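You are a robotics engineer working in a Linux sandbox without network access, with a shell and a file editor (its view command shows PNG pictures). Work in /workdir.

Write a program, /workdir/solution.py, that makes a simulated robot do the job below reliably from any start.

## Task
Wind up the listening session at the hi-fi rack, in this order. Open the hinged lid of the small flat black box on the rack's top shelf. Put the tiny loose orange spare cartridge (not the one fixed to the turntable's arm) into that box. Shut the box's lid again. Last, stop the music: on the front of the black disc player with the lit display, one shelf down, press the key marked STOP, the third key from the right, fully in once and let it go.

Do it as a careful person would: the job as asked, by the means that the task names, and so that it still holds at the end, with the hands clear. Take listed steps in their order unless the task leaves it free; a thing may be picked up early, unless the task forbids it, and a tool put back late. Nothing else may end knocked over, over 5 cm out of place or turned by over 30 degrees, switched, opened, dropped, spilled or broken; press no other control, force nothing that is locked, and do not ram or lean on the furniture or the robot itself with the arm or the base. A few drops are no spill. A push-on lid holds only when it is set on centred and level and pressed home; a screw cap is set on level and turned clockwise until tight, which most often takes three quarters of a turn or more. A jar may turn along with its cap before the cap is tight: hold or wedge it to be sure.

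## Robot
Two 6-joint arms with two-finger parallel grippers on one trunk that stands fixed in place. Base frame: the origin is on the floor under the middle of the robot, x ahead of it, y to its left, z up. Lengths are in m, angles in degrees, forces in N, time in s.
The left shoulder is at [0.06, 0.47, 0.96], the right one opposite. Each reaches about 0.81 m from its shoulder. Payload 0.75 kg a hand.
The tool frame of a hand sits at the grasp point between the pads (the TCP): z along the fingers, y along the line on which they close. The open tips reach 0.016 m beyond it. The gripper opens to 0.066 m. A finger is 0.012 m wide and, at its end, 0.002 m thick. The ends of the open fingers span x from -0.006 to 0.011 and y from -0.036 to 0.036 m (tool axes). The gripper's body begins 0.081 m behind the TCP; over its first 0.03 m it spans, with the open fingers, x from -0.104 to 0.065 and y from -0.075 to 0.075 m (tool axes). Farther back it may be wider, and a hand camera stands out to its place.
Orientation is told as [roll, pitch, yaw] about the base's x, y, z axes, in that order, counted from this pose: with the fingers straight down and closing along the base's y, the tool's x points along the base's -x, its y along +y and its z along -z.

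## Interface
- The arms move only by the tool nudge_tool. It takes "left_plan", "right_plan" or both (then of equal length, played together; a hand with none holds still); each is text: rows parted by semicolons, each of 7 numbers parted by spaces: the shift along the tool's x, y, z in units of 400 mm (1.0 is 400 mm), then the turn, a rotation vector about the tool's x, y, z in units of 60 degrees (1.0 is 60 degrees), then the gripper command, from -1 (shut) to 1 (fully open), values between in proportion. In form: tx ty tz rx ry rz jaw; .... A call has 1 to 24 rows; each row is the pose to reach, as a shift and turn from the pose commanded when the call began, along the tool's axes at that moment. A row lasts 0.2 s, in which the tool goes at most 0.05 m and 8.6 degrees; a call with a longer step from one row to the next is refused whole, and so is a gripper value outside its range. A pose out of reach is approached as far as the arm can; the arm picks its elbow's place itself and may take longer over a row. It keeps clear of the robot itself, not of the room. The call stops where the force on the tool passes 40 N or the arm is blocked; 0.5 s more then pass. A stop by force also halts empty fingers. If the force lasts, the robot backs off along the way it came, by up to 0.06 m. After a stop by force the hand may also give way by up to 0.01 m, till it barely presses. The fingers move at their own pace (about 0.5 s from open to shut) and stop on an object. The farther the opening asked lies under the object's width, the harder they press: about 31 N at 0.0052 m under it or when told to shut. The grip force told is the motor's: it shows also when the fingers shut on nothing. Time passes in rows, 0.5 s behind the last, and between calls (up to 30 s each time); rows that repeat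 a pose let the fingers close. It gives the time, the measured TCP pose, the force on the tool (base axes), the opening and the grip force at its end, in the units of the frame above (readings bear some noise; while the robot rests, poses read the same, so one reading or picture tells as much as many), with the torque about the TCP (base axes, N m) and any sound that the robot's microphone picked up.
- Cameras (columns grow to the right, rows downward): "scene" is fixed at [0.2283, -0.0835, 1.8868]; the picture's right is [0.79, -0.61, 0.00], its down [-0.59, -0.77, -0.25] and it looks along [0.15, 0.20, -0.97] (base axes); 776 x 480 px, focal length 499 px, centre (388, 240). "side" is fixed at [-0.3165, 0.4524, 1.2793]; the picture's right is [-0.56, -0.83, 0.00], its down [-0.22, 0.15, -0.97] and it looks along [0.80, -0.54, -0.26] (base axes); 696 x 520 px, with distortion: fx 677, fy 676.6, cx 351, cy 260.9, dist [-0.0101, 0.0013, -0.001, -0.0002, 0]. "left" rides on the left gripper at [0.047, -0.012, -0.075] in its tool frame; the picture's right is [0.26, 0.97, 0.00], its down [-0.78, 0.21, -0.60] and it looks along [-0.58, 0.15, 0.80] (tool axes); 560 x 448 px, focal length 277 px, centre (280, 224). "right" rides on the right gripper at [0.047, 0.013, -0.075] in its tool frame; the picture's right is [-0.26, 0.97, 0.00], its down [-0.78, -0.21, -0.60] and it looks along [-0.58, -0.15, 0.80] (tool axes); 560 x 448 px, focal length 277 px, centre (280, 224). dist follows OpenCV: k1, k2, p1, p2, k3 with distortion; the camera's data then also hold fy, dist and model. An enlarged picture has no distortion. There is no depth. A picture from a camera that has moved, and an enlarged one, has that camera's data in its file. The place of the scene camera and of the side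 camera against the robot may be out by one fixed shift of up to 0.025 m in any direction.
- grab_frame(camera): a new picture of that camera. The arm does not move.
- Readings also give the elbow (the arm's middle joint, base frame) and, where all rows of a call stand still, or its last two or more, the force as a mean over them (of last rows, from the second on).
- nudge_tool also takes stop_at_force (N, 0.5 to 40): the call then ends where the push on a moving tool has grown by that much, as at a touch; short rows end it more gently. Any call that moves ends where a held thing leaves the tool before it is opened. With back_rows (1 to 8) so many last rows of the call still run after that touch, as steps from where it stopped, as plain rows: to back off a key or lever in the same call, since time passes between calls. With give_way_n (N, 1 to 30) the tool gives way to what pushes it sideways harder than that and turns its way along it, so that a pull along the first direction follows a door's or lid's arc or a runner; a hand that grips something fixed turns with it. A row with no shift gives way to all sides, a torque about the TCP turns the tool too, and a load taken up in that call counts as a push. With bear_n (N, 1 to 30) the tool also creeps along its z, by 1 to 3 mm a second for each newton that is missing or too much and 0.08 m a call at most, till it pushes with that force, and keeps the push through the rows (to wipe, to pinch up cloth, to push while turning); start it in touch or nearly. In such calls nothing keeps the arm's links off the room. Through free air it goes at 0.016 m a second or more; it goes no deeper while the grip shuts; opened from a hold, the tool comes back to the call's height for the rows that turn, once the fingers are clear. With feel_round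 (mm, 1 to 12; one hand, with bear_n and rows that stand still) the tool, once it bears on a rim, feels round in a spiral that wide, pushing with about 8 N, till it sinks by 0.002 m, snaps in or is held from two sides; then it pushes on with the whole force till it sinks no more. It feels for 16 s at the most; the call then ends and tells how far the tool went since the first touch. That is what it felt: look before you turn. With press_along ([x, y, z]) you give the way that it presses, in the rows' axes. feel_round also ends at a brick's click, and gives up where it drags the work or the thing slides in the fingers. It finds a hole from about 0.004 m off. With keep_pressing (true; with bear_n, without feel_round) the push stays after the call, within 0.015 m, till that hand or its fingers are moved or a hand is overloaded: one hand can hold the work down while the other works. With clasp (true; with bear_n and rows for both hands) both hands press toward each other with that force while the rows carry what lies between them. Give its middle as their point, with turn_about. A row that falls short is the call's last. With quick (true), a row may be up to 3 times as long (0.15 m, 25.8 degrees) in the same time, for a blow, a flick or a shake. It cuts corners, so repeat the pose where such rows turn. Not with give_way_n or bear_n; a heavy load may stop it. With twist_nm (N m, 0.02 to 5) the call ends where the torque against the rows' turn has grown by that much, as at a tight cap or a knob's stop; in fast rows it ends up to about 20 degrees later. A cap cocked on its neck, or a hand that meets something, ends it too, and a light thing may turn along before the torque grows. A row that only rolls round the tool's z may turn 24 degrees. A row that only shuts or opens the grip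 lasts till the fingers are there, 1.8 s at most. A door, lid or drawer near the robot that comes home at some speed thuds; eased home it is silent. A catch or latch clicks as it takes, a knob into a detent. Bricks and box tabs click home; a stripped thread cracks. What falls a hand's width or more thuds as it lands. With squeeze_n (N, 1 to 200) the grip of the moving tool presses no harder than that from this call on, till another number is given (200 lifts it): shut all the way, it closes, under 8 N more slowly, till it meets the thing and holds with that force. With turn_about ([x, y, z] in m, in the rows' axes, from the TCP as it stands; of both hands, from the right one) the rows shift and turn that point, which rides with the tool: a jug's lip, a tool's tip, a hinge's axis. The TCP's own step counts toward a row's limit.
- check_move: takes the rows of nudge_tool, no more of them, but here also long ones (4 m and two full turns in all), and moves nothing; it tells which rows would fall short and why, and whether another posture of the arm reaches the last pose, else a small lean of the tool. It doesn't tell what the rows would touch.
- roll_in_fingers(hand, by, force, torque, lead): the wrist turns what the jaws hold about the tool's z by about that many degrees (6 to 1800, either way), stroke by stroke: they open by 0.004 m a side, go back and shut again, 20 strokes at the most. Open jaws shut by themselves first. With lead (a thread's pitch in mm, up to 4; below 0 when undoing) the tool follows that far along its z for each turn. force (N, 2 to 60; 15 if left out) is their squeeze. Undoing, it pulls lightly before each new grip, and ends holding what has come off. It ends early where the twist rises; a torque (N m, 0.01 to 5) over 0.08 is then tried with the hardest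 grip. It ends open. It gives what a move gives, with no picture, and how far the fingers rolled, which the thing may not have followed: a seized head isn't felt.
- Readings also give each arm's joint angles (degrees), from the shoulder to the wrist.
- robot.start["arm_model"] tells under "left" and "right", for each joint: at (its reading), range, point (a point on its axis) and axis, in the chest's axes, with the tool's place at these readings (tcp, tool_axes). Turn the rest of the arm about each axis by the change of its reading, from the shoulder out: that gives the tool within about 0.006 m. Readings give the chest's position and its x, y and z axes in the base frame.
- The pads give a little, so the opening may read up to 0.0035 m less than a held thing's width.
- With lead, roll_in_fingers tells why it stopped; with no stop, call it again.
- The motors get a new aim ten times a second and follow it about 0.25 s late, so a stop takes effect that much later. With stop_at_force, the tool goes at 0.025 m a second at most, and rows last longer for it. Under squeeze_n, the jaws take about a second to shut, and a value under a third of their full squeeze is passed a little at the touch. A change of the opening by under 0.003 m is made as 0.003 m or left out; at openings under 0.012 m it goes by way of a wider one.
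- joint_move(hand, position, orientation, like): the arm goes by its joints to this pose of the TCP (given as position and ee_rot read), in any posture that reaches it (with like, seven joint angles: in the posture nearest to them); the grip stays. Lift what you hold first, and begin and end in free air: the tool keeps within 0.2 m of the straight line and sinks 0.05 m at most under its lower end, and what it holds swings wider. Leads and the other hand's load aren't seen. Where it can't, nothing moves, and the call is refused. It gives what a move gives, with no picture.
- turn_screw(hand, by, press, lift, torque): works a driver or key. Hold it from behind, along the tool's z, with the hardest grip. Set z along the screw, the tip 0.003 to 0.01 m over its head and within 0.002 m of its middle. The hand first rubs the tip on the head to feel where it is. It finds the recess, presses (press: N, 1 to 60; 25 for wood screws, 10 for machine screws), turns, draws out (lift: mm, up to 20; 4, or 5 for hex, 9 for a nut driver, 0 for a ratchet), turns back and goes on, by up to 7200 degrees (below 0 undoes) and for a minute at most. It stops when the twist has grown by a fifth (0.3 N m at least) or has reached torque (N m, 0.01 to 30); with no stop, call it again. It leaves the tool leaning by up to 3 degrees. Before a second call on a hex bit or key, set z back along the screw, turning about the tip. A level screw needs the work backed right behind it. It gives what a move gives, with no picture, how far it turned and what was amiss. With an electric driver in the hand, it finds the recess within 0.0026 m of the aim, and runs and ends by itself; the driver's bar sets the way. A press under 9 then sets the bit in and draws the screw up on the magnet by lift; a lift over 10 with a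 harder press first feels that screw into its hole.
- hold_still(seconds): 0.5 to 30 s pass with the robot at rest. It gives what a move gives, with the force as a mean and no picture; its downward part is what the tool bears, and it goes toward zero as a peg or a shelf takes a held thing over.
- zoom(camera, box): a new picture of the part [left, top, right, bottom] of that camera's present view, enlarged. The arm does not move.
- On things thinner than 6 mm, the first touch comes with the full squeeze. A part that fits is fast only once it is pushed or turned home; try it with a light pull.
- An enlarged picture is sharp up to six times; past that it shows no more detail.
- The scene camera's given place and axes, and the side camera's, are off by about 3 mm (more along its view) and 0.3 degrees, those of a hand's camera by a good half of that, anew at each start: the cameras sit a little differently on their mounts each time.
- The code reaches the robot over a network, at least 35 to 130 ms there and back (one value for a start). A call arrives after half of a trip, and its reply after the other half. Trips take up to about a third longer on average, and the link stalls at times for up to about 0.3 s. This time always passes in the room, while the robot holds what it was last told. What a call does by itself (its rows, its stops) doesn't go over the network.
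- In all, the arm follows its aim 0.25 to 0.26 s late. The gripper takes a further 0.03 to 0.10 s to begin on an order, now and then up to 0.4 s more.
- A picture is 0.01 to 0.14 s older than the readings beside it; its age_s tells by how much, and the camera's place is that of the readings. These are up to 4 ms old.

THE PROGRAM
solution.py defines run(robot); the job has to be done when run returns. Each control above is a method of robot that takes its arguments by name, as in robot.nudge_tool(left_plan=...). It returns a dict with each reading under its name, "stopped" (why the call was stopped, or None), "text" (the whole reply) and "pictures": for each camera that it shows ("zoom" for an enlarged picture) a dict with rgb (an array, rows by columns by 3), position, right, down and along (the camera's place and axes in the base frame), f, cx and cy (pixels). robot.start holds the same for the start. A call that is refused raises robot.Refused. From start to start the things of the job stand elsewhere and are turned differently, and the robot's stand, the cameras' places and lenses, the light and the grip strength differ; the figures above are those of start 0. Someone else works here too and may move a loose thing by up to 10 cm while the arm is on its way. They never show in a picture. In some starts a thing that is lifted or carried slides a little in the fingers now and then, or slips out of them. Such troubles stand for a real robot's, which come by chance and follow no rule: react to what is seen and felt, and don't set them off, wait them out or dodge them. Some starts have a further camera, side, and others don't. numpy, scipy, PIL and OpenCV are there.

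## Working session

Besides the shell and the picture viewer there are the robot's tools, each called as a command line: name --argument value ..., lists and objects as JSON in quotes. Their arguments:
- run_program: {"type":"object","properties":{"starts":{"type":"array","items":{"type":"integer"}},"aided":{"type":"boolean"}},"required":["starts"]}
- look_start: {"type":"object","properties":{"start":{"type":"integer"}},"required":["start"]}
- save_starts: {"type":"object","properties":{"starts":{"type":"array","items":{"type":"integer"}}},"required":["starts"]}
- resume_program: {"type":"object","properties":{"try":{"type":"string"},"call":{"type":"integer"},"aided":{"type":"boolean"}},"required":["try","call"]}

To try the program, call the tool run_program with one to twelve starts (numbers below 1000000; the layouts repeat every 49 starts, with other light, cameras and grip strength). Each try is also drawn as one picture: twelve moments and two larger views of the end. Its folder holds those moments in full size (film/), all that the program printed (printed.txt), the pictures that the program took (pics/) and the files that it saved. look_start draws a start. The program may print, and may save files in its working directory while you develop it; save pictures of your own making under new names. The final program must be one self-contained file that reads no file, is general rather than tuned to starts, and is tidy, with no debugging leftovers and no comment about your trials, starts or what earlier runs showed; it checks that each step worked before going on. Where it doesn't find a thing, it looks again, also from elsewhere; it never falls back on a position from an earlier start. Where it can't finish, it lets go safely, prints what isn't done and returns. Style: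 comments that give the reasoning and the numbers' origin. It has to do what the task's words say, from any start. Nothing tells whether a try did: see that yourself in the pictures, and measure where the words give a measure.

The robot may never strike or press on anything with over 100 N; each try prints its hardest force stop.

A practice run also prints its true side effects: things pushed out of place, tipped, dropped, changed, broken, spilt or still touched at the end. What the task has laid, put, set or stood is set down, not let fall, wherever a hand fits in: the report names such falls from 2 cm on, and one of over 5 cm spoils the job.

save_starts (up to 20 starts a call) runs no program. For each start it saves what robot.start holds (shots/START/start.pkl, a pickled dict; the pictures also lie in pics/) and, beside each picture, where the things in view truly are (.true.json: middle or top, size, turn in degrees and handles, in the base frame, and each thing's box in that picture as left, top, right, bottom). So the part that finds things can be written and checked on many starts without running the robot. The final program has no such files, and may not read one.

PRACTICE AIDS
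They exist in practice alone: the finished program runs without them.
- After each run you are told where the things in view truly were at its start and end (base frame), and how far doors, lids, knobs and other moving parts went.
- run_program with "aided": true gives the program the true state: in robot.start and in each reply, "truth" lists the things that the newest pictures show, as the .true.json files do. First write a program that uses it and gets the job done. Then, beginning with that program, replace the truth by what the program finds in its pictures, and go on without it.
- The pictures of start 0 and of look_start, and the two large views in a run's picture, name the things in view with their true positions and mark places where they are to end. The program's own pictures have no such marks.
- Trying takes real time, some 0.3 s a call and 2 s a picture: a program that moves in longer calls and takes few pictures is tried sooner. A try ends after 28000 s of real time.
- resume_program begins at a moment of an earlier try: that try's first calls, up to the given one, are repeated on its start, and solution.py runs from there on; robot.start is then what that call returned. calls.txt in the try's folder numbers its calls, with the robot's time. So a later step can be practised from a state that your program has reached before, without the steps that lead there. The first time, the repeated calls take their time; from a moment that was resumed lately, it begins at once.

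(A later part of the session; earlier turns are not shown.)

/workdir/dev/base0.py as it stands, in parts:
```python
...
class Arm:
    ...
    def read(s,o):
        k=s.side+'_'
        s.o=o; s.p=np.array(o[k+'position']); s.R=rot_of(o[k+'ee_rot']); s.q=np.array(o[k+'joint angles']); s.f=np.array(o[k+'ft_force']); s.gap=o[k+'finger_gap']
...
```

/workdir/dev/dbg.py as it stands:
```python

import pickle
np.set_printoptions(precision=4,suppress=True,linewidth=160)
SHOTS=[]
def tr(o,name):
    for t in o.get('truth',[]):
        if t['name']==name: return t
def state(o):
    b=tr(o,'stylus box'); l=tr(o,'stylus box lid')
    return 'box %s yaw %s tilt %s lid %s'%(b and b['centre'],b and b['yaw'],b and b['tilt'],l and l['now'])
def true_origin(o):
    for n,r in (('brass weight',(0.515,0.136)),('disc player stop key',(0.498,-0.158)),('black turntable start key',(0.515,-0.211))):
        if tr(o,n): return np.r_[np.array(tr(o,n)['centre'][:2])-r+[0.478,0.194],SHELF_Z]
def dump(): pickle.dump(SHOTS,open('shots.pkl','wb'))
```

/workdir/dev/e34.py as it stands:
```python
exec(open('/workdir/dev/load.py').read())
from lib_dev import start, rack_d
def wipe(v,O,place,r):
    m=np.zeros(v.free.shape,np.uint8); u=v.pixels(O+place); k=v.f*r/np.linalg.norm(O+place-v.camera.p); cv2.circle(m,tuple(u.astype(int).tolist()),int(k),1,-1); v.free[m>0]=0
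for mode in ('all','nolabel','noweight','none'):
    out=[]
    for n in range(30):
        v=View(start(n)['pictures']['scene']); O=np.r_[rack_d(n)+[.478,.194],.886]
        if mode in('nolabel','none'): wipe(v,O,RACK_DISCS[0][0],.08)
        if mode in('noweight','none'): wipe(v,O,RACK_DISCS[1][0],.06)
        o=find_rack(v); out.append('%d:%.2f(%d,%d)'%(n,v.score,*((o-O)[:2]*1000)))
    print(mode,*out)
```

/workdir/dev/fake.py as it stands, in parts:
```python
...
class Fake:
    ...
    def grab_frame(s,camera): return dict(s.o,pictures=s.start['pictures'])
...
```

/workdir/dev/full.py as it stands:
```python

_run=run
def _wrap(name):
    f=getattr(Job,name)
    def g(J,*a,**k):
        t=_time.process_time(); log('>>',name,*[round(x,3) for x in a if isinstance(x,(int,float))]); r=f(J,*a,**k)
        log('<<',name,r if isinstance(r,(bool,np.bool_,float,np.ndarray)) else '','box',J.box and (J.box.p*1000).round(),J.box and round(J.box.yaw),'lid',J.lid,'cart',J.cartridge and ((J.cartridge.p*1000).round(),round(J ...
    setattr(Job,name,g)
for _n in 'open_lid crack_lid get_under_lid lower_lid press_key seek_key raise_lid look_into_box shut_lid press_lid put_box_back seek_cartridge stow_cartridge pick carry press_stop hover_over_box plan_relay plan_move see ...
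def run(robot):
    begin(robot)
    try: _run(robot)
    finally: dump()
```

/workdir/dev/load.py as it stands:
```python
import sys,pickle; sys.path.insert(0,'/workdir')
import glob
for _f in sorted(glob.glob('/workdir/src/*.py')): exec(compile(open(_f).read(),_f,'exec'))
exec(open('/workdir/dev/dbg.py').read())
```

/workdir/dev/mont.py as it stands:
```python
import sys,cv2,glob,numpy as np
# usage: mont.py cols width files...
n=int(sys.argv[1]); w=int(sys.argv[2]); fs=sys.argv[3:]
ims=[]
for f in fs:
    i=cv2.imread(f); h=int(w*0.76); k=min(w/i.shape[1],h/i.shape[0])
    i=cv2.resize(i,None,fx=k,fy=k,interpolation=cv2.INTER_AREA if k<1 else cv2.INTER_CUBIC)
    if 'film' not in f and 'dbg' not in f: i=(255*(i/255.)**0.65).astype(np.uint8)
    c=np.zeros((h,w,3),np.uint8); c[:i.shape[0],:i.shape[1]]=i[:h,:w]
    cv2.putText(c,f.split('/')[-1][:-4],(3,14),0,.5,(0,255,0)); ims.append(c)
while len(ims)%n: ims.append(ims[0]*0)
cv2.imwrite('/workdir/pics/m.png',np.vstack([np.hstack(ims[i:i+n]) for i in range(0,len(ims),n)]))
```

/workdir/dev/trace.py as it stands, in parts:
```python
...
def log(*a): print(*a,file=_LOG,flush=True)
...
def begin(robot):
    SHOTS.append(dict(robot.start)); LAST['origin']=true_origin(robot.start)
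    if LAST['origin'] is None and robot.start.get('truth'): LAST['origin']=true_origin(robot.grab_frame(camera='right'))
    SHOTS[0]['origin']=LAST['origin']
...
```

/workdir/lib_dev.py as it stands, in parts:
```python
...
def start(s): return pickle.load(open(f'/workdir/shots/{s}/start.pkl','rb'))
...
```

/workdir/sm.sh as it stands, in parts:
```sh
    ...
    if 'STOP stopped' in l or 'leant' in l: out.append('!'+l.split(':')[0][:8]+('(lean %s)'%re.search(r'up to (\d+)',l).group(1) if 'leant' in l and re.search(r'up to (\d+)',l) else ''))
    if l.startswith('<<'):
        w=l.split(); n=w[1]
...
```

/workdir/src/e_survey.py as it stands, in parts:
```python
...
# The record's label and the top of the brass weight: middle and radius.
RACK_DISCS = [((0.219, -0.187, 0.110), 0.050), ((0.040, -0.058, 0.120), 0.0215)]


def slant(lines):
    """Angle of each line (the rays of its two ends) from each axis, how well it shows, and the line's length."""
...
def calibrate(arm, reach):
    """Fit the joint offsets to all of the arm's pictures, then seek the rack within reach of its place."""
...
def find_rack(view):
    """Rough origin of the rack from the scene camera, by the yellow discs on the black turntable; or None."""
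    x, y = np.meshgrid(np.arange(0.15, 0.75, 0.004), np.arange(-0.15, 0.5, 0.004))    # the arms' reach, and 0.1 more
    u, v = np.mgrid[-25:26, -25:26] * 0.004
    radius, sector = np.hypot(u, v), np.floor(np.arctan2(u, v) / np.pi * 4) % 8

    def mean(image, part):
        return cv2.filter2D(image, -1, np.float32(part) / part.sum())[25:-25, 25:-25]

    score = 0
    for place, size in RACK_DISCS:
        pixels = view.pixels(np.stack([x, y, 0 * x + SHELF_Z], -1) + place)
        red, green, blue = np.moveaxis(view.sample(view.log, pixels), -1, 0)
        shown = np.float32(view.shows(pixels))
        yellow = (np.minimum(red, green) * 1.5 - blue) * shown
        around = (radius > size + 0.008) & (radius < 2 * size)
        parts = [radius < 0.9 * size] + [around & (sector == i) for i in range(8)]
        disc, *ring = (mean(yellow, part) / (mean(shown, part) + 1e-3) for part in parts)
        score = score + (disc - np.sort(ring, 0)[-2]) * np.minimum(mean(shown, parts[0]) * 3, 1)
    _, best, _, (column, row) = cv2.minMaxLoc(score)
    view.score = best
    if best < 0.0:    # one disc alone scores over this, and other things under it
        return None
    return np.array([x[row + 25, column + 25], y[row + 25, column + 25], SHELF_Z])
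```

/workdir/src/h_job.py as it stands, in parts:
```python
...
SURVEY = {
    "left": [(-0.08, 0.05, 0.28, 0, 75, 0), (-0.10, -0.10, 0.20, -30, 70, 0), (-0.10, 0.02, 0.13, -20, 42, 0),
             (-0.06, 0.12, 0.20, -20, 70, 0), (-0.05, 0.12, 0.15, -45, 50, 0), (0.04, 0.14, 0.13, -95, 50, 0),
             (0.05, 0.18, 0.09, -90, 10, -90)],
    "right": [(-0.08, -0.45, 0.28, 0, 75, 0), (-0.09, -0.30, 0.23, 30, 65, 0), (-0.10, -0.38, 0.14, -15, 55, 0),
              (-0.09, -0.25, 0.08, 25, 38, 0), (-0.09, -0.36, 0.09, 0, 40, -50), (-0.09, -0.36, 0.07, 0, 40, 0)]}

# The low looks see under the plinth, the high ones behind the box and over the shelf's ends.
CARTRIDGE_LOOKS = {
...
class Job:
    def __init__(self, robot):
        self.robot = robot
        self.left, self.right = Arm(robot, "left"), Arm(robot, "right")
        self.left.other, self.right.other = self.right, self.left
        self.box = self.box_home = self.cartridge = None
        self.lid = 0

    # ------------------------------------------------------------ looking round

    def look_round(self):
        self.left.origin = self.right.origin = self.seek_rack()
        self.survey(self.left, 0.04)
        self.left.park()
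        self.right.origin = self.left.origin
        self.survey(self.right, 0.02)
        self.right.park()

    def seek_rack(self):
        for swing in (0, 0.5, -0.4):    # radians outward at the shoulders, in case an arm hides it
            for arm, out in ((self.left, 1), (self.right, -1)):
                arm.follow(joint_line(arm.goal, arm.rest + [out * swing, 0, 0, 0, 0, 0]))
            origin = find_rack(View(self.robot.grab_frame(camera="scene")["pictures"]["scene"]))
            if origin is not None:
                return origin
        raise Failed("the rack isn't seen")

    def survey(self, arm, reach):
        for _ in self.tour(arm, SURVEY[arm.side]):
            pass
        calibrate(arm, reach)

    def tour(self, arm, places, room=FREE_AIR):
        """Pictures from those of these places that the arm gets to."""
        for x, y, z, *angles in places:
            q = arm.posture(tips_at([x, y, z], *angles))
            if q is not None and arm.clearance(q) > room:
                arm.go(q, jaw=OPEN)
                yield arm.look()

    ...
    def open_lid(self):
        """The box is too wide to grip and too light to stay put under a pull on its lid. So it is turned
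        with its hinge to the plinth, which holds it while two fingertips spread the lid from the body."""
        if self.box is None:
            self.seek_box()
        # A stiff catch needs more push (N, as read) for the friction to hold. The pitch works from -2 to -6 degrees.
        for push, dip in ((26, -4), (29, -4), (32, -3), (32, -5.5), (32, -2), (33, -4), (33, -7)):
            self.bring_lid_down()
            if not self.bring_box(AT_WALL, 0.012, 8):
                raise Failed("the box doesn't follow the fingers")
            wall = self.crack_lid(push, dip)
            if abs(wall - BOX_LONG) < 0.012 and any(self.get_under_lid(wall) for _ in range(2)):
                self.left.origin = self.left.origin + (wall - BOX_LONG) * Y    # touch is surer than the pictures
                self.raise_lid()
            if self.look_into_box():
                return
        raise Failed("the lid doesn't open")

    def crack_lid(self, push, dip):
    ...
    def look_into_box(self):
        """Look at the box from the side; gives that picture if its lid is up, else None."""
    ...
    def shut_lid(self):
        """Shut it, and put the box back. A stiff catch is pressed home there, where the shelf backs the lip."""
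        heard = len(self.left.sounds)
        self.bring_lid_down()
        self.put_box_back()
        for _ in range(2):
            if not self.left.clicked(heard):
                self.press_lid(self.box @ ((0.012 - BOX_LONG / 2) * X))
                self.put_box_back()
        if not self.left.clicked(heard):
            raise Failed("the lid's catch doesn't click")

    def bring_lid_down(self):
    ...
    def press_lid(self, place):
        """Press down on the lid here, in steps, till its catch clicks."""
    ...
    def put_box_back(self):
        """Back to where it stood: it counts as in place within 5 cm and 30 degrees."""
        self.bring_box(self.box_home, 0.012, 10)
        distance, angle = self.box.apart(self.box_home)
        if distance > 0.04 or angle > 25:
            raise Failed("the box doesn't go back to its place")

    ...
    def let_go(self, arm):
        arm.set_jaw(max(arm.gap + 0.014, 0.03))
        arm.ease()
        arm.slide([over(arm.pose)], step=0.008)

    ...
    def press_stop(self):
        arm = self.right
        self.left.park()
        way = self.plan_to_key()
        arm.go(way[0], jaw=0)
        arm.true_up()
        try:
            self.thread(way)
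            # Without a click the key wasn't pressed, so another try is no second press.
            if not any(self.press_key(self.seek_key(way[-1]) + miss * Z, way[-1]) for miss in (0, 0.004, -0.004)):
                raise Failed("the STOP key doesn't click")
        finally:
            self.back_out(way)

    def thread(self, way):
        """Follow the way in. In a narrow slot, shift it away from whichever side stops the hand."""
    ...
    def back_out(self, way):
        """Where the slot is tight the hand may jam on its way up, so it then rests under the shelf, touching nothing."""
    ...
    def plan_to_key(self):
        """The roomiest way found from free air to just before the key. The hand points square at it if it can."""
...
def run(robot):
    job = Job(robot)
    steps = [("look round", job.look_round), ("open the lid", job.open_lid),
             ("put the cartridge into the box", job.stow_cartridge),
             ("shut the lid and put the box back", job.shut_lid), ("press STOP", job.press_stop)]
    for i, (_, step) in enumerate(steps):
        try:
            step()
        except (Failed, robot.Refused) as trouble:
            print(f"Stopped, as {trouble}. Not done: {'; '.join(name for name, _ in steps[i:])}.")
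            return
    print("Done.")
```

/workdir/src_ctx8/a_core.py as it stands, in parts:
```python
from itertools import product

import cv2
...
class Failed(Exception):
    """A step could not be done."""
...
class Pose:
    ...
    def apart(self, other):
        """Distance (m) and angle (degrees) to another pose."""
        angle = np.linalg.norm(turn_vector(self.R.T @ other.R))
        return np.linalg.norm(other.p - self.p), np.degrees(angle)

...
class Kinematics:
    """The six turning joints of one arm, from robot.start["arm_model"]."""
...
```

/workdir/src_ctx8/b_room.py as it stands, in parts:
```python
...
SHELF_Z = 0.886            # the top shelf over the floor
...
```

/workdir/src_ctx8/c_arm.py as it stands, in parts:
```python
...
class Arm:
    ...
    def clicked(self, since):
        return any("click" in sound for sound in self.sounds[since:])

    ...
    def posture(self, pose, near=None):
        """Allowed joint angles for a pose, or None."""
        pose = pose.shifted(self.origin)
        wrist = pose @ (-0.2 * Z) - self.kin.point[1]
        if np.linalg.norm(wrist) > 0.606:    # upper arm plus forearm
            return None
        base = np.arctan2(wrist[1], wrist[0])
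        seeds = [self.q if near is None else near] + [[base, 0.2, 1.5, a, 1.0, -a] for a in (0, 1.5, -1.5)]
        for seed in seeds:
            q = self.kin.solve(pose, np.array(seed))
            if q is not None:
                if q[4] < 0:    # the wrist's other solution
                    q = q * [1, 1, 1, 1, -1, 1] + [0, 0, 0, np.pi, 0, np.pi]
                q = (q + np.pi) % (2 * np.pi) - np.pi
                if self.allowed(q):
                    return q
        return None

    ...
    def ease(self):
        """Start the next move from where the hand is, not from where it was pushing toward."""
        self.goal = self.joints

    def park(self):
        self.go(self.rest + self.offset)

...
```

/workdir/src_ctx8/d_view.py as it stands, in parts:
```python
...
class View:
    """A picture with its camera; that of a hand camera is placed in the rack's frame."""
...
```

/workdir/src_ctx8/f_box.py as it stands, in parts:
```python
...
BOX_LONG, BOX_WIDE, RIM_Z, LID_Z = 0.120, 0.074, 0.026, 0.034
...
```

save_starts --starts '[49,50,51,52,53,54,55,56,57,58,59,60,61,62,63,64,65,66,67,68]'

```text
shots/49: start.pkl, pics/000_scene.true.json, pics/000_right.true.json, pics/000_left.true.json, pics/000_side.true.json
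shots/50: start.pkl, pics/000_scene.true.json, pics/000_right.true.json, pics/000_left.true.json, pics/000_side.true.json
shots/51: start.pkl, pics/000_scene.true.json, pics/000_right.true.json, pics/000_left.true.json, pics/000_side.true.json
shots/52: start.pkl, pics/000_scene.true.json, pics/000_right.true.json, pics/000_left.true.json, pics/000_side.true.json
shots/53: start.pkl, pics/000_scene.true.json, pics/000_right.true.json, pics/000_left.true.json, pics/000_side.true.json
shots/54: start.pkl, pics/000_scene.true.json, pics/000_right.true.json, pics/000_left.true.json, pics/000_side.true.json
shots/55: start.pkl, pics/000_scene.true.json, pics/000_right.true.json, pics/000_left.true.json, pics/000_side.true.json
shots/56: start.pkl, pics/000_scene.true.json, pics/000_right.true.json, pics/000_left.true.json, pics/000_side.true.json
shots/57: start.pkl, pics/000_scene.true.json, pics/000_right.true.json, pics/000_left.true.json, pics/000_side.true.json
shots/58: start.pkl, pics/000_scene.true.json, pics/000_right.true.json, pics/000_left.true.json, pics/000_side.true.json
shots/59: start.pkl, pics/000_scene.true.json, pics/000_right.true.json, pics/000_left.true.json, pics/000_side.true.json
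shots/60: start.pkl, pics/000_scene.true.json, pics/000_right.true.json, pics/000_left.true.json, pics/000_side.true.json
shots/61: start.pkl, pics/000_scene.true.json, pics/000_right.true.json, pics/000_left.true.json, pics/000_side.true.json
shots/62: start.pkl, pics/000_scene.true.json, pics/000_right.true.json, pics/000_left.true.json, pics/000_side.true.json
shots/63: start.pkl, pics/000_scene.true.json, pics/000_right.true.json, pics/000_left.true.json, pics/000_side.true.json
shots/64: start.pkl, pics/000_scene.true.json, pics/000_right.true.json, pics/000_left.true.json, pics/000_side.true.json
shots/65: start.pkl, pics/000_scene.true.json, pics/000_right.true.json, pics/000_left.true.json, pics/000_side.true.json
shots/66: start.pkl, pics/000_scene.true.json, pics/000_right.true.json, pics/000_left.true.json, pics/000_side.true.json
shots/67: start.pkl, pics/000_scene.true.json, pics/000_right.true.json, pics/000_left.true.json, pics/000_side.true.json
shots/68: start.pkl, pics/000_scene.true.json, pics/000_right.true.json, pics/000_left.true.json, pics/000_side.true.json
```

```bash
cd /workdir; sed -i 's/for n in range(30)/for n in range(49,69)/' dev/e34.py; python3 dev/e34.py; python3 dev/mont.py 5 380 $(for n in $(seq 49 68); do echo shots/$n/pics/000_scene.png; done)
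```

```text
all 49:2.28(-3,0) 50:2.21(-11,6) 51:1.84(-7,-3) 52:2.28(-7,6) 53:2.13(4,-5) 54:2.09(-1,-1) 55:1.97(-5,6) 56:0.41(12,0) 57:2.19(-7,-11) 58:2.13(-9,2) 59:2.19(-7,4) 60:1.94(-11,4) 61:2.10(-7,0) 62:2.13(-5,2) 63:1.73(-11,-7) 64:2.19(-3,-5) 65:2.04(-9,-9) 66:1.95(-19,-1) 67:1.95(-1,2) 68:2.17(-5,-7)
nolabel 49:0.89(-3,0) 50:0.86(-11,6) 51:0.84(-7,-3) 52:0.90(-7,6) 53:0.94(4,-1) 54:0.87(-1,-1) 55:0.83(-5,6) 56:0.32(-47,304) 57:0.86(-7,-11) 58:0.88(-9,2) 59:0.93(-7,4) 60:0.83(-11,4) 61:0.89(-7,0) 62:0.90(-5,2) 63:0.69(-23,-11) 64:0.84(-3,-5) 65:0.81(-13,-9) 66:0.78(-23,-1) 67:0.88(-1,2) 68:0.83(-5,-7)
noweight 49:1.40(-7,-3) 50:1.35(-11,6) 51:1.00(-7,0) 52:1.38(-7,2) 53:1.23(4,-5) 54:1.24(2,-1) 55:1.19(2,2) 56:0.32(-47,304) 57:1.35(-3,-7) 58:1.28(-1,2) 59:1.28(-11,-3) 60:1.18(-7,-3) 61:1.23(-3,4) 62:1.23(-5,-1) 63:1.11(-7,-7) 64:1.35(-3,-5) 65:1.29(-5,-13) 66:1.18(-15,-1) 67:1.06(-1,-1) 68:1.35(-1,-3)
none 49:0.27(-131,172) 50:0.50(-87,150) 51:0.70(-67,160) 52:0.31(-183,-17) 53:0.52(-159,50) 54:0.20(42,-37) 55:0.49(-201,-173) 56:0.32(-47,304) 57:0.39(-175,-207) 58:0.32(-129,114) 59:0.35(-183,20) 60:0.52(-183,148) 61:0.52(-127,152) 62:0.20(14,-165) 63:0.44(-215,-235) 64:0.54(-87,134) 65:0.42(-197,-189) 66:0.42(-199,-193) 67:0.27(314,70) 68:0.23(26,-203)
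```

View /workdir/pics/m.png

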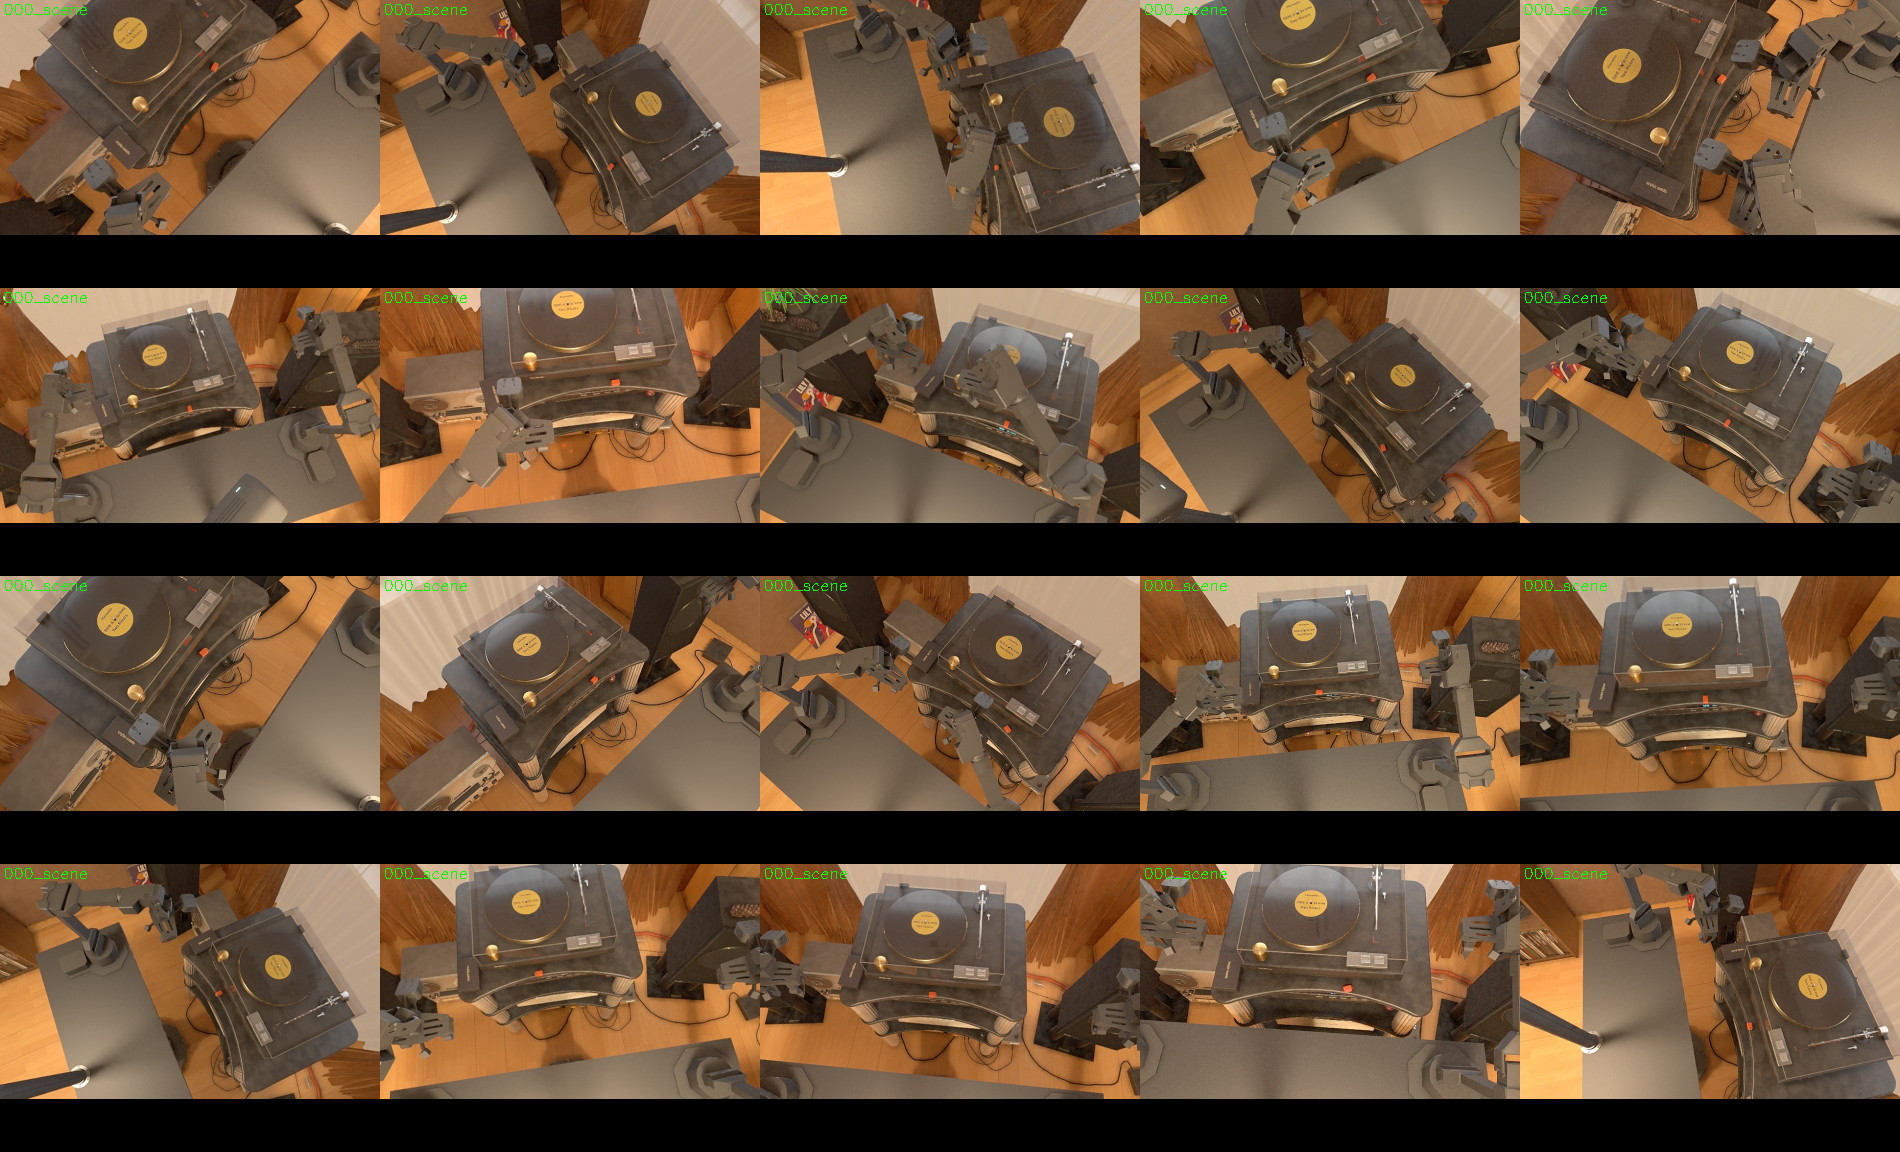

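```bash
cd /workdir; python3 - <<'E'
exec(open('/workdir/dev/load.py').read())
from lib_dev import start
for s in ('left','right'):
    k=Kinematics(start(0),s); print(k.axis.round(2), np.degrees(k.zero).round(1), np.degrees(k.low).round(),np.degrees(k.high).round())
E
grep -h '^CAL' runs/050_*/trace.txt runs/049_*/trace.txt | awk '{print $2,$3,$NF}' | tr '\n' ';'; cat dev/load.py fk.sh
```

```text
[[ 0.    0.   -1.  ]
 [ 0.6   0.8   0.  ]
 [ 0.6   0.8   0.  ]
 [-0.77  0.59 -0.24]
 [ 0.6   0.8  -0.  ]
 [ 0.01 -0.    1.  ]] [ 37.2  -5.9  81.8   0.1 104.6  37. ] [-175. -104.    2. -175. -105. -175.] [175.  70. 178. 175. 126. 175.]
[[ 0.    0.    1.  ]
 [-0.    1.    0.  ]
 [-0.    1.    0.  ]
 [ 0.95  0.    0.32]
 [ 0.    1.   -0.  ]
 [-0.01 -0.   -1.  ]] [  0.  -19.2  90.7  -0.2 109.   -0.2] [-175. -104.    2. -175. -105. -175.] [175.  70. 178. 175. 126. 175.]
left 7 1.325493478306375;right 6 0.19916589993965178;left 7 1.6661103023190234;right 6 0.2510089547583209;left 7 1.8853317979100526;right 6 0.3035187822599487;left 7 1.3057531319356397;right 6 0.2525497354646165;left 7 1.4722256478138598;right 6 0.22857079739716235;left 7 1.1498675345732265;right 6 0.17449366314466763;left 7 1.2454648138052176;right 6 0.1462949870243851;left 7 1.7203562108383033;right 6 0.2759298852155286;left 7 1.2032958394058257;right 6 0.1929760057673204;left 7 1.3452790384384377;right 6 0.12323900528561006;left 7 1.358662023986335;right 6 0.22324016762291443;left 7 1.534215184963089;right 6 0.25312783205144995;left 7 1.3138532156773945;right 6 0.217770072690736;import sys,pickle; sys.path.insert(0,'/workdir')
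import glob
for _f in sorted(glob.glob('/workdir/src/*.py')): exec(compile(open(_f).read(),_f,'exec'))
exec(open('/workdir/dev/dbg.py').read())
#!/bin/bash
# fk.sh starts... : kinematic dry run, two at a time
cd /workdir; export OMP_NUM_THREADS=1 OPENBLAS_NUM_THREADS=1
printf '%s\n' "$@" | xargs -P2 -I{} sh -c 'timeout 200 python3 dev/fake.py {} 2>&1 || echo {} timeout' | cut -c1-230
```

```bash
cd /workdir; python3 - <<'E'
p='src/c_arm.py'; s=open(p).read()
s=s.replace("base = np.arctan2(wrist[1], wrist[0])\n","base = np.arctan2(wrist[1], wrist[0]) * self.kin.axis[0, 2]\n")
open(p,'w').write(s)
p='src/e_survey.py'; s=open(p).read()
s=s.replace("""    view.score = best
    if best < 0.0:    # one disc alone scores over this, and other things under it
""","""    if best < 0.75:    # both discs score about 2, one about 1, other things 0.7 at most
""")
open(p,'w').write(s)
p='src/h_job.py'; s=open(p).read()
old=s[s.index("    def look_round(self):"):s.index("    def tour(self")]
new='''    def look_round(self):
        self.left.origin = self.right.origin = self.seek_rack()
        if self.survey(self.left, SURVEY["left"], 0.04) < 0.5:    # well-seen edges give 1.1 or more
            raise Failed("the turntable's edges aren't seen")
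        self.right.origin = self.left.origin
        self.survey(self.right, SURVEY["right"], 0.02)

    def seek_rack(self):
        """The rack's rough place: from the scene camera, else by its edges, from high over it."""
        origin = find_rack(View(self.robot.grab_frame(camera="scene")["pictures"]["scene"]))
        if origin is not None:
            return origin
        self.left.origin = self.right.origin = np.array([*np.mean(RACK_RANGE, 1), SHELF_Z])
        for _ in range(4):
            before = self.left.origin
            self.survey(self.left, HIGH_LOOKS, 0.16)
            if np.linalg.norm(self.left.origin - before) < 0.012:    # twice the same, from different places
                return self.left.origin
        raise Failed("the rack isn't seen")

    def survey(self, arm, places, reach):
        if len(list(self.tour(arm, places))) < 2:
            raise Failed(f"the {arm.side} camera doesn't get to the rack")
        votes = calibrate(arm, reach)
        arm.park()
        return votes

'''
s=s.replace(old,new)
s=s.replace('''# The low looks see under the plinth''','''# These keep over the turntable, wherever it stands.
HIGH_LOOKS = [(-0.08, 0.05, 0.28, 0, 75, 0), (-0.10, -0.10, 0.26, -30, 70, 0), (-0.06, 0.14, 0.24, -20, 70, 0),
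              (-0.14, 0.02, 0.24, -20, 55, 0), (-0.02, 0.16, 0.25, -60, 65, 0)]

# The low looks see under the plinth''')
open(p,'w').write(s)
p='src/e_survey.py'; s=open(p).read()
s=s.replace('''    x, y = np.meshgrid(np.arange(0.15, 0.75, 0.004), np.arange(-0.15, 0.5, 0.004))    # the arms' reach, and 0.1 more
''','''    x, y = np.meshgrid(*[np.arange(low - 0.1, high + 0.1, 0.004) for low, high in RACK_RANGE])
''')
s=s.replace('''RACK_DISCS = [((0.219, -0.187, 0.110), 0.050), ((0.040, -0.058, 0.120), 0.0215)]
''','''RACK_DISCS = [((0.219, -0.187, 0.110), 0.050), ((0.040, -0.058, 0.120), 0.0215)]
# The x and the y of the rack's origin at which the arms can work at it (base frame).
RACK_RANGE = [(0.25, 0.65), (-0.05, 0.40)]
''')
open(p,'w').write(s)
E
cat > dev/p60.py <<'E'
find_rack=lambda v:None
def run(robot):
    begin(robot); J=Job(robot)
    try: J.look_round()
    except Failed as e: print('FAILED',e)
    print(open('trace.txt').read().count('STOP'),[l for l in open('trace.txt') if l.startswith('CAL')])
E
./mk.sh dev/p60.py
```

```text
(no output)
```

run_program --starts '[5,15,22,20]' --aided true

```text
start 5: the program ran to its end; ended at 109 s after 55 calls; force stops 0; side effects: none; picture: runs/055_start5/film.png
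truly, at the start (base frame, m): stylus box lid middle [0.388, 0.315, 0.916], turned to -0.0 degrees (shut 0.0, open 105.0); spare cartridge middle [0.307, -0.03, 0.893], turned -90.0 degrees; stylus box middle [0.389, 0.315, 0.899], turned -83.0 degrees; disc player stop key middle [0.348, -0.108, 0.701], slid to -0.0 (shut 0.0, open 0.002); brass weight middle [0.365, 0.186, 0.986], turned -90.0 degrees; fir cone middle [0.401, -0.728, 0.967], turned -96.0 degrees; black turntable start key middle [0.365, -0.161, 0.98], slid to -0.0 (shut 0.0, open 0.002); black turntable speed key middle [0.365, -0.121, 0.98], slid to -0.0 (shut 0.0, open 0.002); record middle [0.54, 0.054, 0.995], turned -90.0 degrees; black turntable platter middle [0.54, 0.054, 0.981], turned to -0.0 degrees (shut 0.0, open 360.0); fir cone middle [0.349, -0.855, 0.965], turned 76.0 degrees; black turntable cue lever middle [0.582, -0.176, 0.985], turned to -0.0 degrees (shut 0.0, open 50.0)
truly, at the end (base frame, m): stylus box lid middle [0.388, 0.315, 0.916], turned to -0.0 degrees (shut 0.0, open 105.0); spare cartridge middle [0.307, -0.03, 0.893], turned -90.0 degrees; stylus box middle [0.389, 0.315, 0.899], turned -83.0 degrees; disc player stop key middle [0.348, -0.108, 0.701], slid to -0.0 (shut 0.0, open 0.002); fir cone middle [0.401, -0.728, 0.967], turned -96.0 degrees; brass weight middle [0.365, 0.186, 0.986], turned -90.0 degrees; black turntable start key middle [0.365, -0.161, 0.98], slid to -0.0 (shut 0.0, open 0.002); black turntable speed key middle [0.365, -0.121, 0.98], slid to -0.0 (shut 0.0, open 0.002)
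truly, parts that move: stylus box lid turns from 0 (shut) to 105 (open) degrees: -0 at the start, -0 to -0 on the way, -0 at the end; disc player stop key slides from 0 (shut) to 2 (open) mm: -0 at the start, -0 to -0 on the way, -0 at the end; black turntable start key slides from 0 (shut) to 2 (open) mm: -0 at the start, -0 to -0 on the way, -0 at the end; black turntable speed key slides from 0 (shut) to 2 (open) mm: -0 at the start, -0 to -0 on the way, -0 at the end; black turntable platter turns from 0 (shut) to 360 (open) degrees: -0 at the start, -0 to -0 on the way, -0 at the end; black turntable cue lever turns from 0 (shut) to 50 (open) degrees: -0 at the start, -0 to -0 on the way, -0 at the end; turntable lid turns from 0 (shut) to 75 (open) degrees: -0 at the start, -0 to -0 on the way, -0 at the end; black turntable arm tube turns from 0 (shut) to 14 (open) degrees: -0.1 at the start, -0.1 to -0.1 on the way, -0.1 at the end
0 ['CAL left 5 [-0.38  0.09  0.09  1.75  0.81 -2.16] [-3.5 -2.5 -5.5] 0.6738344127063118\n', 'CAL left 10 [-0.62  0.09  0.09  1.81  0.86 -2.36] [-2.5 -1.5 -5.5] 2.477693998951656\n', 'CAL left 17 [-0.74  0.07  0.07  1.87  0.97 -2.47] [-3.  -0.5 -5. ] 4.228438954167374\n', 'CAL right 6 [ 0.77 -0.05 -0.05 -2.27  1.35 -1.14] [-6.  -3.5 -2. ] 0.28977810548301147\n']

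start 15: the program ran to its end; ended at 100 s after 54 calls; force stops 0; side effects: none; picture: runs/055_start15/film.png
truly, at the start (base frame, m): stylus box lid middle [0.492, 0.304, 0.916], turned to -0.0 degrees (shut 0.0, open 105.0); spare cartridge middle [0.451, 0.069, 0.893], turned 94.0 degrees; stylus box middle [0.493, 0.304, 0.899], turned -85.0 degrees; disc player stop key middle [0.498, -0.108, 0.701], slid to -0.0 (shut 0.0, open 0.002); brass weight middle [0.515, 0.186, 0.986], turned -90.0 degrees; fir cone middle [0.551, -0.728, 0.967], turned -96.0 degrees; black turntable start key middle [0.515, -0.161, 0.98], slid to -0.0 (shut 0.0, open 0.002); black turntable speed key middle [0.515, -0.121, 0.98], slid to -0.0 (shut 0.0, open 0.002)
truly, at the end (base frame, m): stylus box lid middle [0.492, 0.304, 0.916], turned to -0.0 degrees (shut 0.0, open 105.0); spare cartridge middle [0.451, 0.069, 0.893], turned 94.0 degrees; stylus box middle [0.493, 0.304, 0.899], turned -85.0 degrees; disc player stop key middle [0.498, -0.108, 0.701], slid to -0.0 (shut 0.0, open 0.002); brass weight middle [0.515, 0.186, 0.986], turned -90.0 degrees; fir cone middle [0.551, -0.728, 0.967], turned -96.0 degrees
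truly, parts that move: stylus box lid turns from 0 (shut) to 105 (open) degrees: -0 at the start, -0 to -0 on the way, -0 at the end; disc player stop key slides from 0 (shut) to 2 (open) mm: -0 at the start, -0 to -0 on the way, -0 at the end; black turntable start key slides from 0 (shut) to 2 (open) mm: -0 at the start, -0 to -0 on the way, -0 at the end; black turntable speed key slides from 0 (shut) to 2 (open) mm: -0 at the start, -0 to -0 on the way, -0 at the end; turntable lid turns from 0 (shut) to 75 (open) degrees: -0 at the start, -0 to -0 on the way, -0 at the end; black turntable platter turns from 0 (shut) to 360 (open) degrees: -0 at the start, -0 to -0 on the way, -0 at the end; disc tray slides from 0 (shut) to 150 (open) mm: 0 at the start, 0 to 0 on the way, 0 at the end; disc player open key slides from 0 (shut) to 2 (open) mm: -0 at the start, -0 to -0 on the way, -0 at the end
0 ['CAL left 5 [ 0.2  -0.27 -0.27 -0.25  0.18 -1.52] [ 2.5 -2.   0.5] 0.8358778675098518\n', 'CAL left 10 [ 0.38 -0.3  -0.3  -0.39  0.29 -1.38] [ 1.5 -1.5  1. ] 1.56251535204952\n', 'CAL left 17 [ 0.24 -0.29 -0.29 -0.35  0.28 -1.51] [ 1. -1.  2.] 2.6351426608814092\n', 'CAL right 6 [-0.24  0.1   0.1   2.06  0.47 -0.14] [-7.5 11.  -8. ] 0.19362473876573244\n']

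start 22: the program ran to its end; ended at 101 s after 54 calls; force stops 0; side effects: none; picture: runs/055_start22/film.png
truly, at the start (base frame, m): stylus box lid middle [0.569, 0.263, 0.916], turned to -0.0 degrees (shut 0.0, open 105.0); spare cartridge middle [0.506, 0.036, 0.893], turned -5.0 degrees; stylus box middle [0.568, 0.263, 0.899], turned 98.0 degrees; disc player stop key middle [0.548, -0.158, 0.701], slid to -0.0 (shut 0.0, open 0.002); black turntable start key middle [0.565, -0.211, 0.98], slid to -0.0 (shut 0.0, open 0.002); black turntable speed key middle [0.565, -0.171, 0.98], slid to -0.0 (shut 0.0, open 0.002)
truly, at the end (base frame, m): stylus box lid middle [0.569, 0.263, 0.916], turned to -0.0 degrees (shut 0.0, open 105.0); spare cartridge middle [0.506, 0.036, 0.893], turned -5.0 degrees; stylus box middle [0.568, 0.263, 0.899], turned 98.0 degrees; disc player stop key middle [0.548, -0.158, 0.701], slid to -0.0 (shut 0.0, open 0.002)
truly, parts that move: stylus box lid turns from 0 (shut) to 105 (open) degrees: -0 at the start, -0 to -0 on the way, -0 at the end; disc player stop key slides from 0 (shut) to 2 (open) mm: -0 at the start, -0 to -0 on the way, -0 at the end; black turntable start key slides from 0 (shut) to 2 (open) mm: -0 at the start, -0 to -0 on the way, -0 at the end; black turntable speed key slides from 0 (shut) to 2 (open) mm: -0 at the start, -0 to -0 on the way, -0 at the end; turntable lid turns from 0 (shut) to 75 (open) degrees: -0 at the start, -0 to -0 on the way, -0 at the end; black turntable platter turns from 0 (shut) to 360 (open) degrees: -0 at the start, -0 to -0 on the way, -0 at the end; disc tray slides from 0 (shut) to 150 (open) mm: 0 at the start, 0 to 0 on the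 way, 0 at the end; disc player open key slides from 0 (shut) to 2 (open) mm: -0 at the start, -0 to -0 on the way, -0 at the end
0 ['CAL left 5 [ 0.75  0.26  0.26 -2.67  2.93 -0.32] [-10.5   5.   -4. ] 0.7306098366575063\n', 'CAL left 10 [ 0.71  0.23  0.23 -2.66  2.91 -0.35] [-10.5   5.   -3.5] 1.871700568624957\n', 'CAL left 17 [ 0.61  0.21  0.21 -2.64  2.94 -0.44] [-10.    5.5  -4. ] 3.364944503733834\n', 'CAL right 6 [ 0.78 -0.13 -0.13 -3.07  0.48 -3.98] [ 0.5 -5.   2. ] 0.17642678915061785\n']

start 20: the program ran to its end; ended at 106 s after 55 calls; force stops 0; side effects: none; picture: runs/055_start20/film.png
truly, at the start (base frame, m): stylus box lid middle [0.432, 0.35, 0.916], turned to -0.0 degrees (shut 0.0, open 105.0); spare cartridge middle [0.354, -0.031, 0.893], turned -168.0 degrees; stylus box middle [0.431, 0.35, 0.899], turned 83.0 degrees; disc player stop key middle [0.398, -0.058, 0.701], slid to -0.0 (shut 0.0, open 0.002); brass weight middle [0.415, 0.236, 0.986], turned -90.0 degrees; fir cone middle [0.451, -0.678, 0.967], turned -96.0 degrees; fir cone middle [0.399, -0.805, 0.965], turned 76.0 degrees; record middle [0.59, 0.104, 0.995], turned -90.0 degrees; black turntable platter middle [0.59, 0.104, 0.981], turned to -0.0 degrees (shut 0.0, open 360.0); black turntable start key middle [0.415, -0.111, 0.98], slid to -0.0 (shut 0.0, open 0.002); turntable lid middle [0.571, 0.054, 1.028], turned to -0.0 degrees (shut 0.0, open 75.0); fir cone middle [0.44, 0.135, 0.791], turned -86.0 degrees
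truly, at the end (base frame, m): stylus box lid middle [0.432, 0.35, 0.916], turned to -0.0 degrees (shut 0.0, open 105.0); spare cartridge middle [0.354, -0.031, 0.893], turned -168.0 degrees; stylus box middle [0.431, 0.35, 0.899], turned 83.0 degrees; disc player stop key middle [0.398, -0.058, 0.701], slid to -0.0 (shut 0.0, open 0.002); fir cone middle [0.451, -0.678, 0.967], turned -96.0 degrees; brass weight middle [0.415, 0.236, 0.986], turned -90.0 degrees; fir cone middle [0.399, -0.805, 0.965], turned 76.0 degrees
truly, parts that move: stylus box lid turns from 0 (shut) to 105 (open) degrees: -0 at the start, -0 to -0 on the way, -0 at the end; disc player stop key slides from 0 (shut) to 2 (open) mm: -0 at the start, -0 to -0 on the way, -0 at the end; black turntable platter turns from 0 (shut) to 360 (open) degrees: -0 at the start, -0 to -0 on the way, -0 at the end; black turntable start key slides from 0 (shut) to 2 (open) mm: -0 at the start, -0 to -0 on the way, -0 at the end; turntable lid turns from 0 (shut) to 75 (open) degrees: -0 at the start, -0 to -0 on the way, -0 at the end; black turntable speed key slides from 0 (shut) to 2 (open) mm: -0 at the start, -0 to -0 on the way, -0 at the end; black turntable cue lever turns from 0 (shut) to 50 (open) degrees: -0 at the start, -0 to -0 on the way, -0 at the end; black turntable arm tube turns from 0 (shut) to 14 (open) degrees: -0.1 at the start, -0.1 to -0.1 on the way, -0.1 at the end
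0 ['CAL left 5 [ 0.48  0.02  0.02 -3.11 -0.11 -1.44] [ 3.  7. -4.] 1.0825414177972945\n', 'CAL left 10 [ 0.74  0.12  0.12 -3.28 -0.32 -1.16] [ 0.   5.5 -2.5] 1.9243631315197984\n', 'CAL left 17 [ 0.76  0.13  0.13 -3.27 -0.32 -1.13] [ 0.  5. -4.] 3.1955019699409513\n', 'CAL right 6 [ 0.96 -0.03 -0.03 -3.55 -0.52 -3.44] [-0.5 -3.  -0.5] 0.2581875625019228\n']
```

```bash
cd /workdir; python3 - <<'E'
p='src/h_job.py'; s=open(p).read()
s=s.replace('''        self.lid = 0

    # ------------------------------------------------------------ looking round
''','''        self.lid = 0
        self.heard_when_open = 0    # the count of sounds by then; a later click is the lid's catch
        self.key_pressed = False

    def attempt(self, step):
        """Each step begins by looking, so after some trouble it can be begun anew."""
        try:
            step()
        except (Failed, self.robot.Refused):
            self.withdraw()
            step()

    def withdraw(self):
        """Let go, which is safe as the cartridge is carried low, and take the hands away if there is a free way."""
        for arm in (self.left, self.right):
            with suppress(Failed, self.robot.Refused):
                arm.ease()
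                if arm.jaw == 0 and arm.gap > 0.010:
                    self.let_go(arm)
                arm.park()

    def give_up(self):
        """Leave the box shut and where it stood, if that can be done."""
        self.withdraw()
        if self.box_home and (self.lid or self.box.apart(self.box_home)[1] > 25):
            with suppress(Failed, self.robot.Refused):
                self.shut_lid()
            self.withdraw()

    # ------------------------------------------------------------ looking round
''')
s=s.replace('''            if self.look_into_box():
                return
        raise Failed("the lid doesn't open")''','''            if self.look_into_box():
                self.heard_when_open = len(self.left.sounds)
                return
        raise Failed("the lid doesn't open")''')
s=s.replace('''        heard = len(self.left.sounds)
        self.bring_lid_down()
        self.put_box_back()
        for _ in range(2):
            if not self.left.clicked(heard):
                self.press_lid(self.box @ ((0.012 - BOX_LONG / 2) * X))
                self.put_box_back()
        if not self.left.clicked(heard):
''','''        self.bring_lid_down()
        self.put_box_back()
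        for _ in range(2):
            if not self.left.clicked(self.heard_when_open):
                self.press_lid(self.box @ ((0.012 - BOX_LONG / 2) * X))
                self.put_box_back()
        if not self.left.clicked(self.heard_when_open):
''')
s=s.replace('''        arm = self.right
        self.left.park()
        way = self.plan_to_key()
''','''        if self.key_pressed:
            return
        arm, heard = self.right, len(self.right.sounds)
        self.left.park()
        way = self.plan_to_key()
''')
s=s.replace('''        finally:
            self.back_out(way)
''','''        finally:
            self.key_pressed = arm.clicked(heard)
            self.back_out(way)
''')
s=s.replace('''        try:
            step()
        except (Failed, robot.Refused) as trouble:
            print(''','''        try:
            job.attempt(step)
        except (Failed, robot.Refused) as trouble:
            job.give_up()
            print(''')
open(p,'w').write(s)
p='src/a_core.py'; s=open(p).read()
s=s.replace("from itertools import product\n","from contextlib import suppress\nfrom itertools import product\n")
open(p,'w').write(s)
p='dev/full.py'; s=open(p).read()
s=s.replace("plan_move seek_box'","plan_move seek_box withdraw give_up'")
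s=s.replace("def run(robot):\n","_fi=Failed.__init__\nFailed.__init__=lambda e,*a:(log('FAILED',*a),_fi(e,*a))[1]\ndef run(robot):\n")
open(p,'w').write(s)
s=open('sm.sh').read()
s=s.replace("    if l.startswith('<<'):","    if l.startswith('FAILED'): out.append('!!'+l)\n    if l.startswith('<<'):")
open('sm.sh','w').write(s)
E
./mk.sh dev/full.py; ./fk.sh 0 5 22 15
```

```text
0 [0. 0.] cart -0.32 -73 rows 1270 room 15 stroke:1007 r h17 d45 ->y-0.19 h15 l h15 d45 ->y0.08 h-19 Done. 14s
5 [-0.15  0.05] cart -0.27 0 rows 1147 room -1 thread:1335 l h0 d45 ->y0.08 h-20 Done. 16s
22 [0.05 0.  ] cart -0.16 85 rows 1063 room 20 stroke:1007 l h-5 d45 ->y0.08 h-20 Done. 10s
15 [0.   0.05] cart -0.17 -176 rows 1128 room 14 stroke:1007 l h4 d45 ->y0.08 h-19 Done. 10s
```

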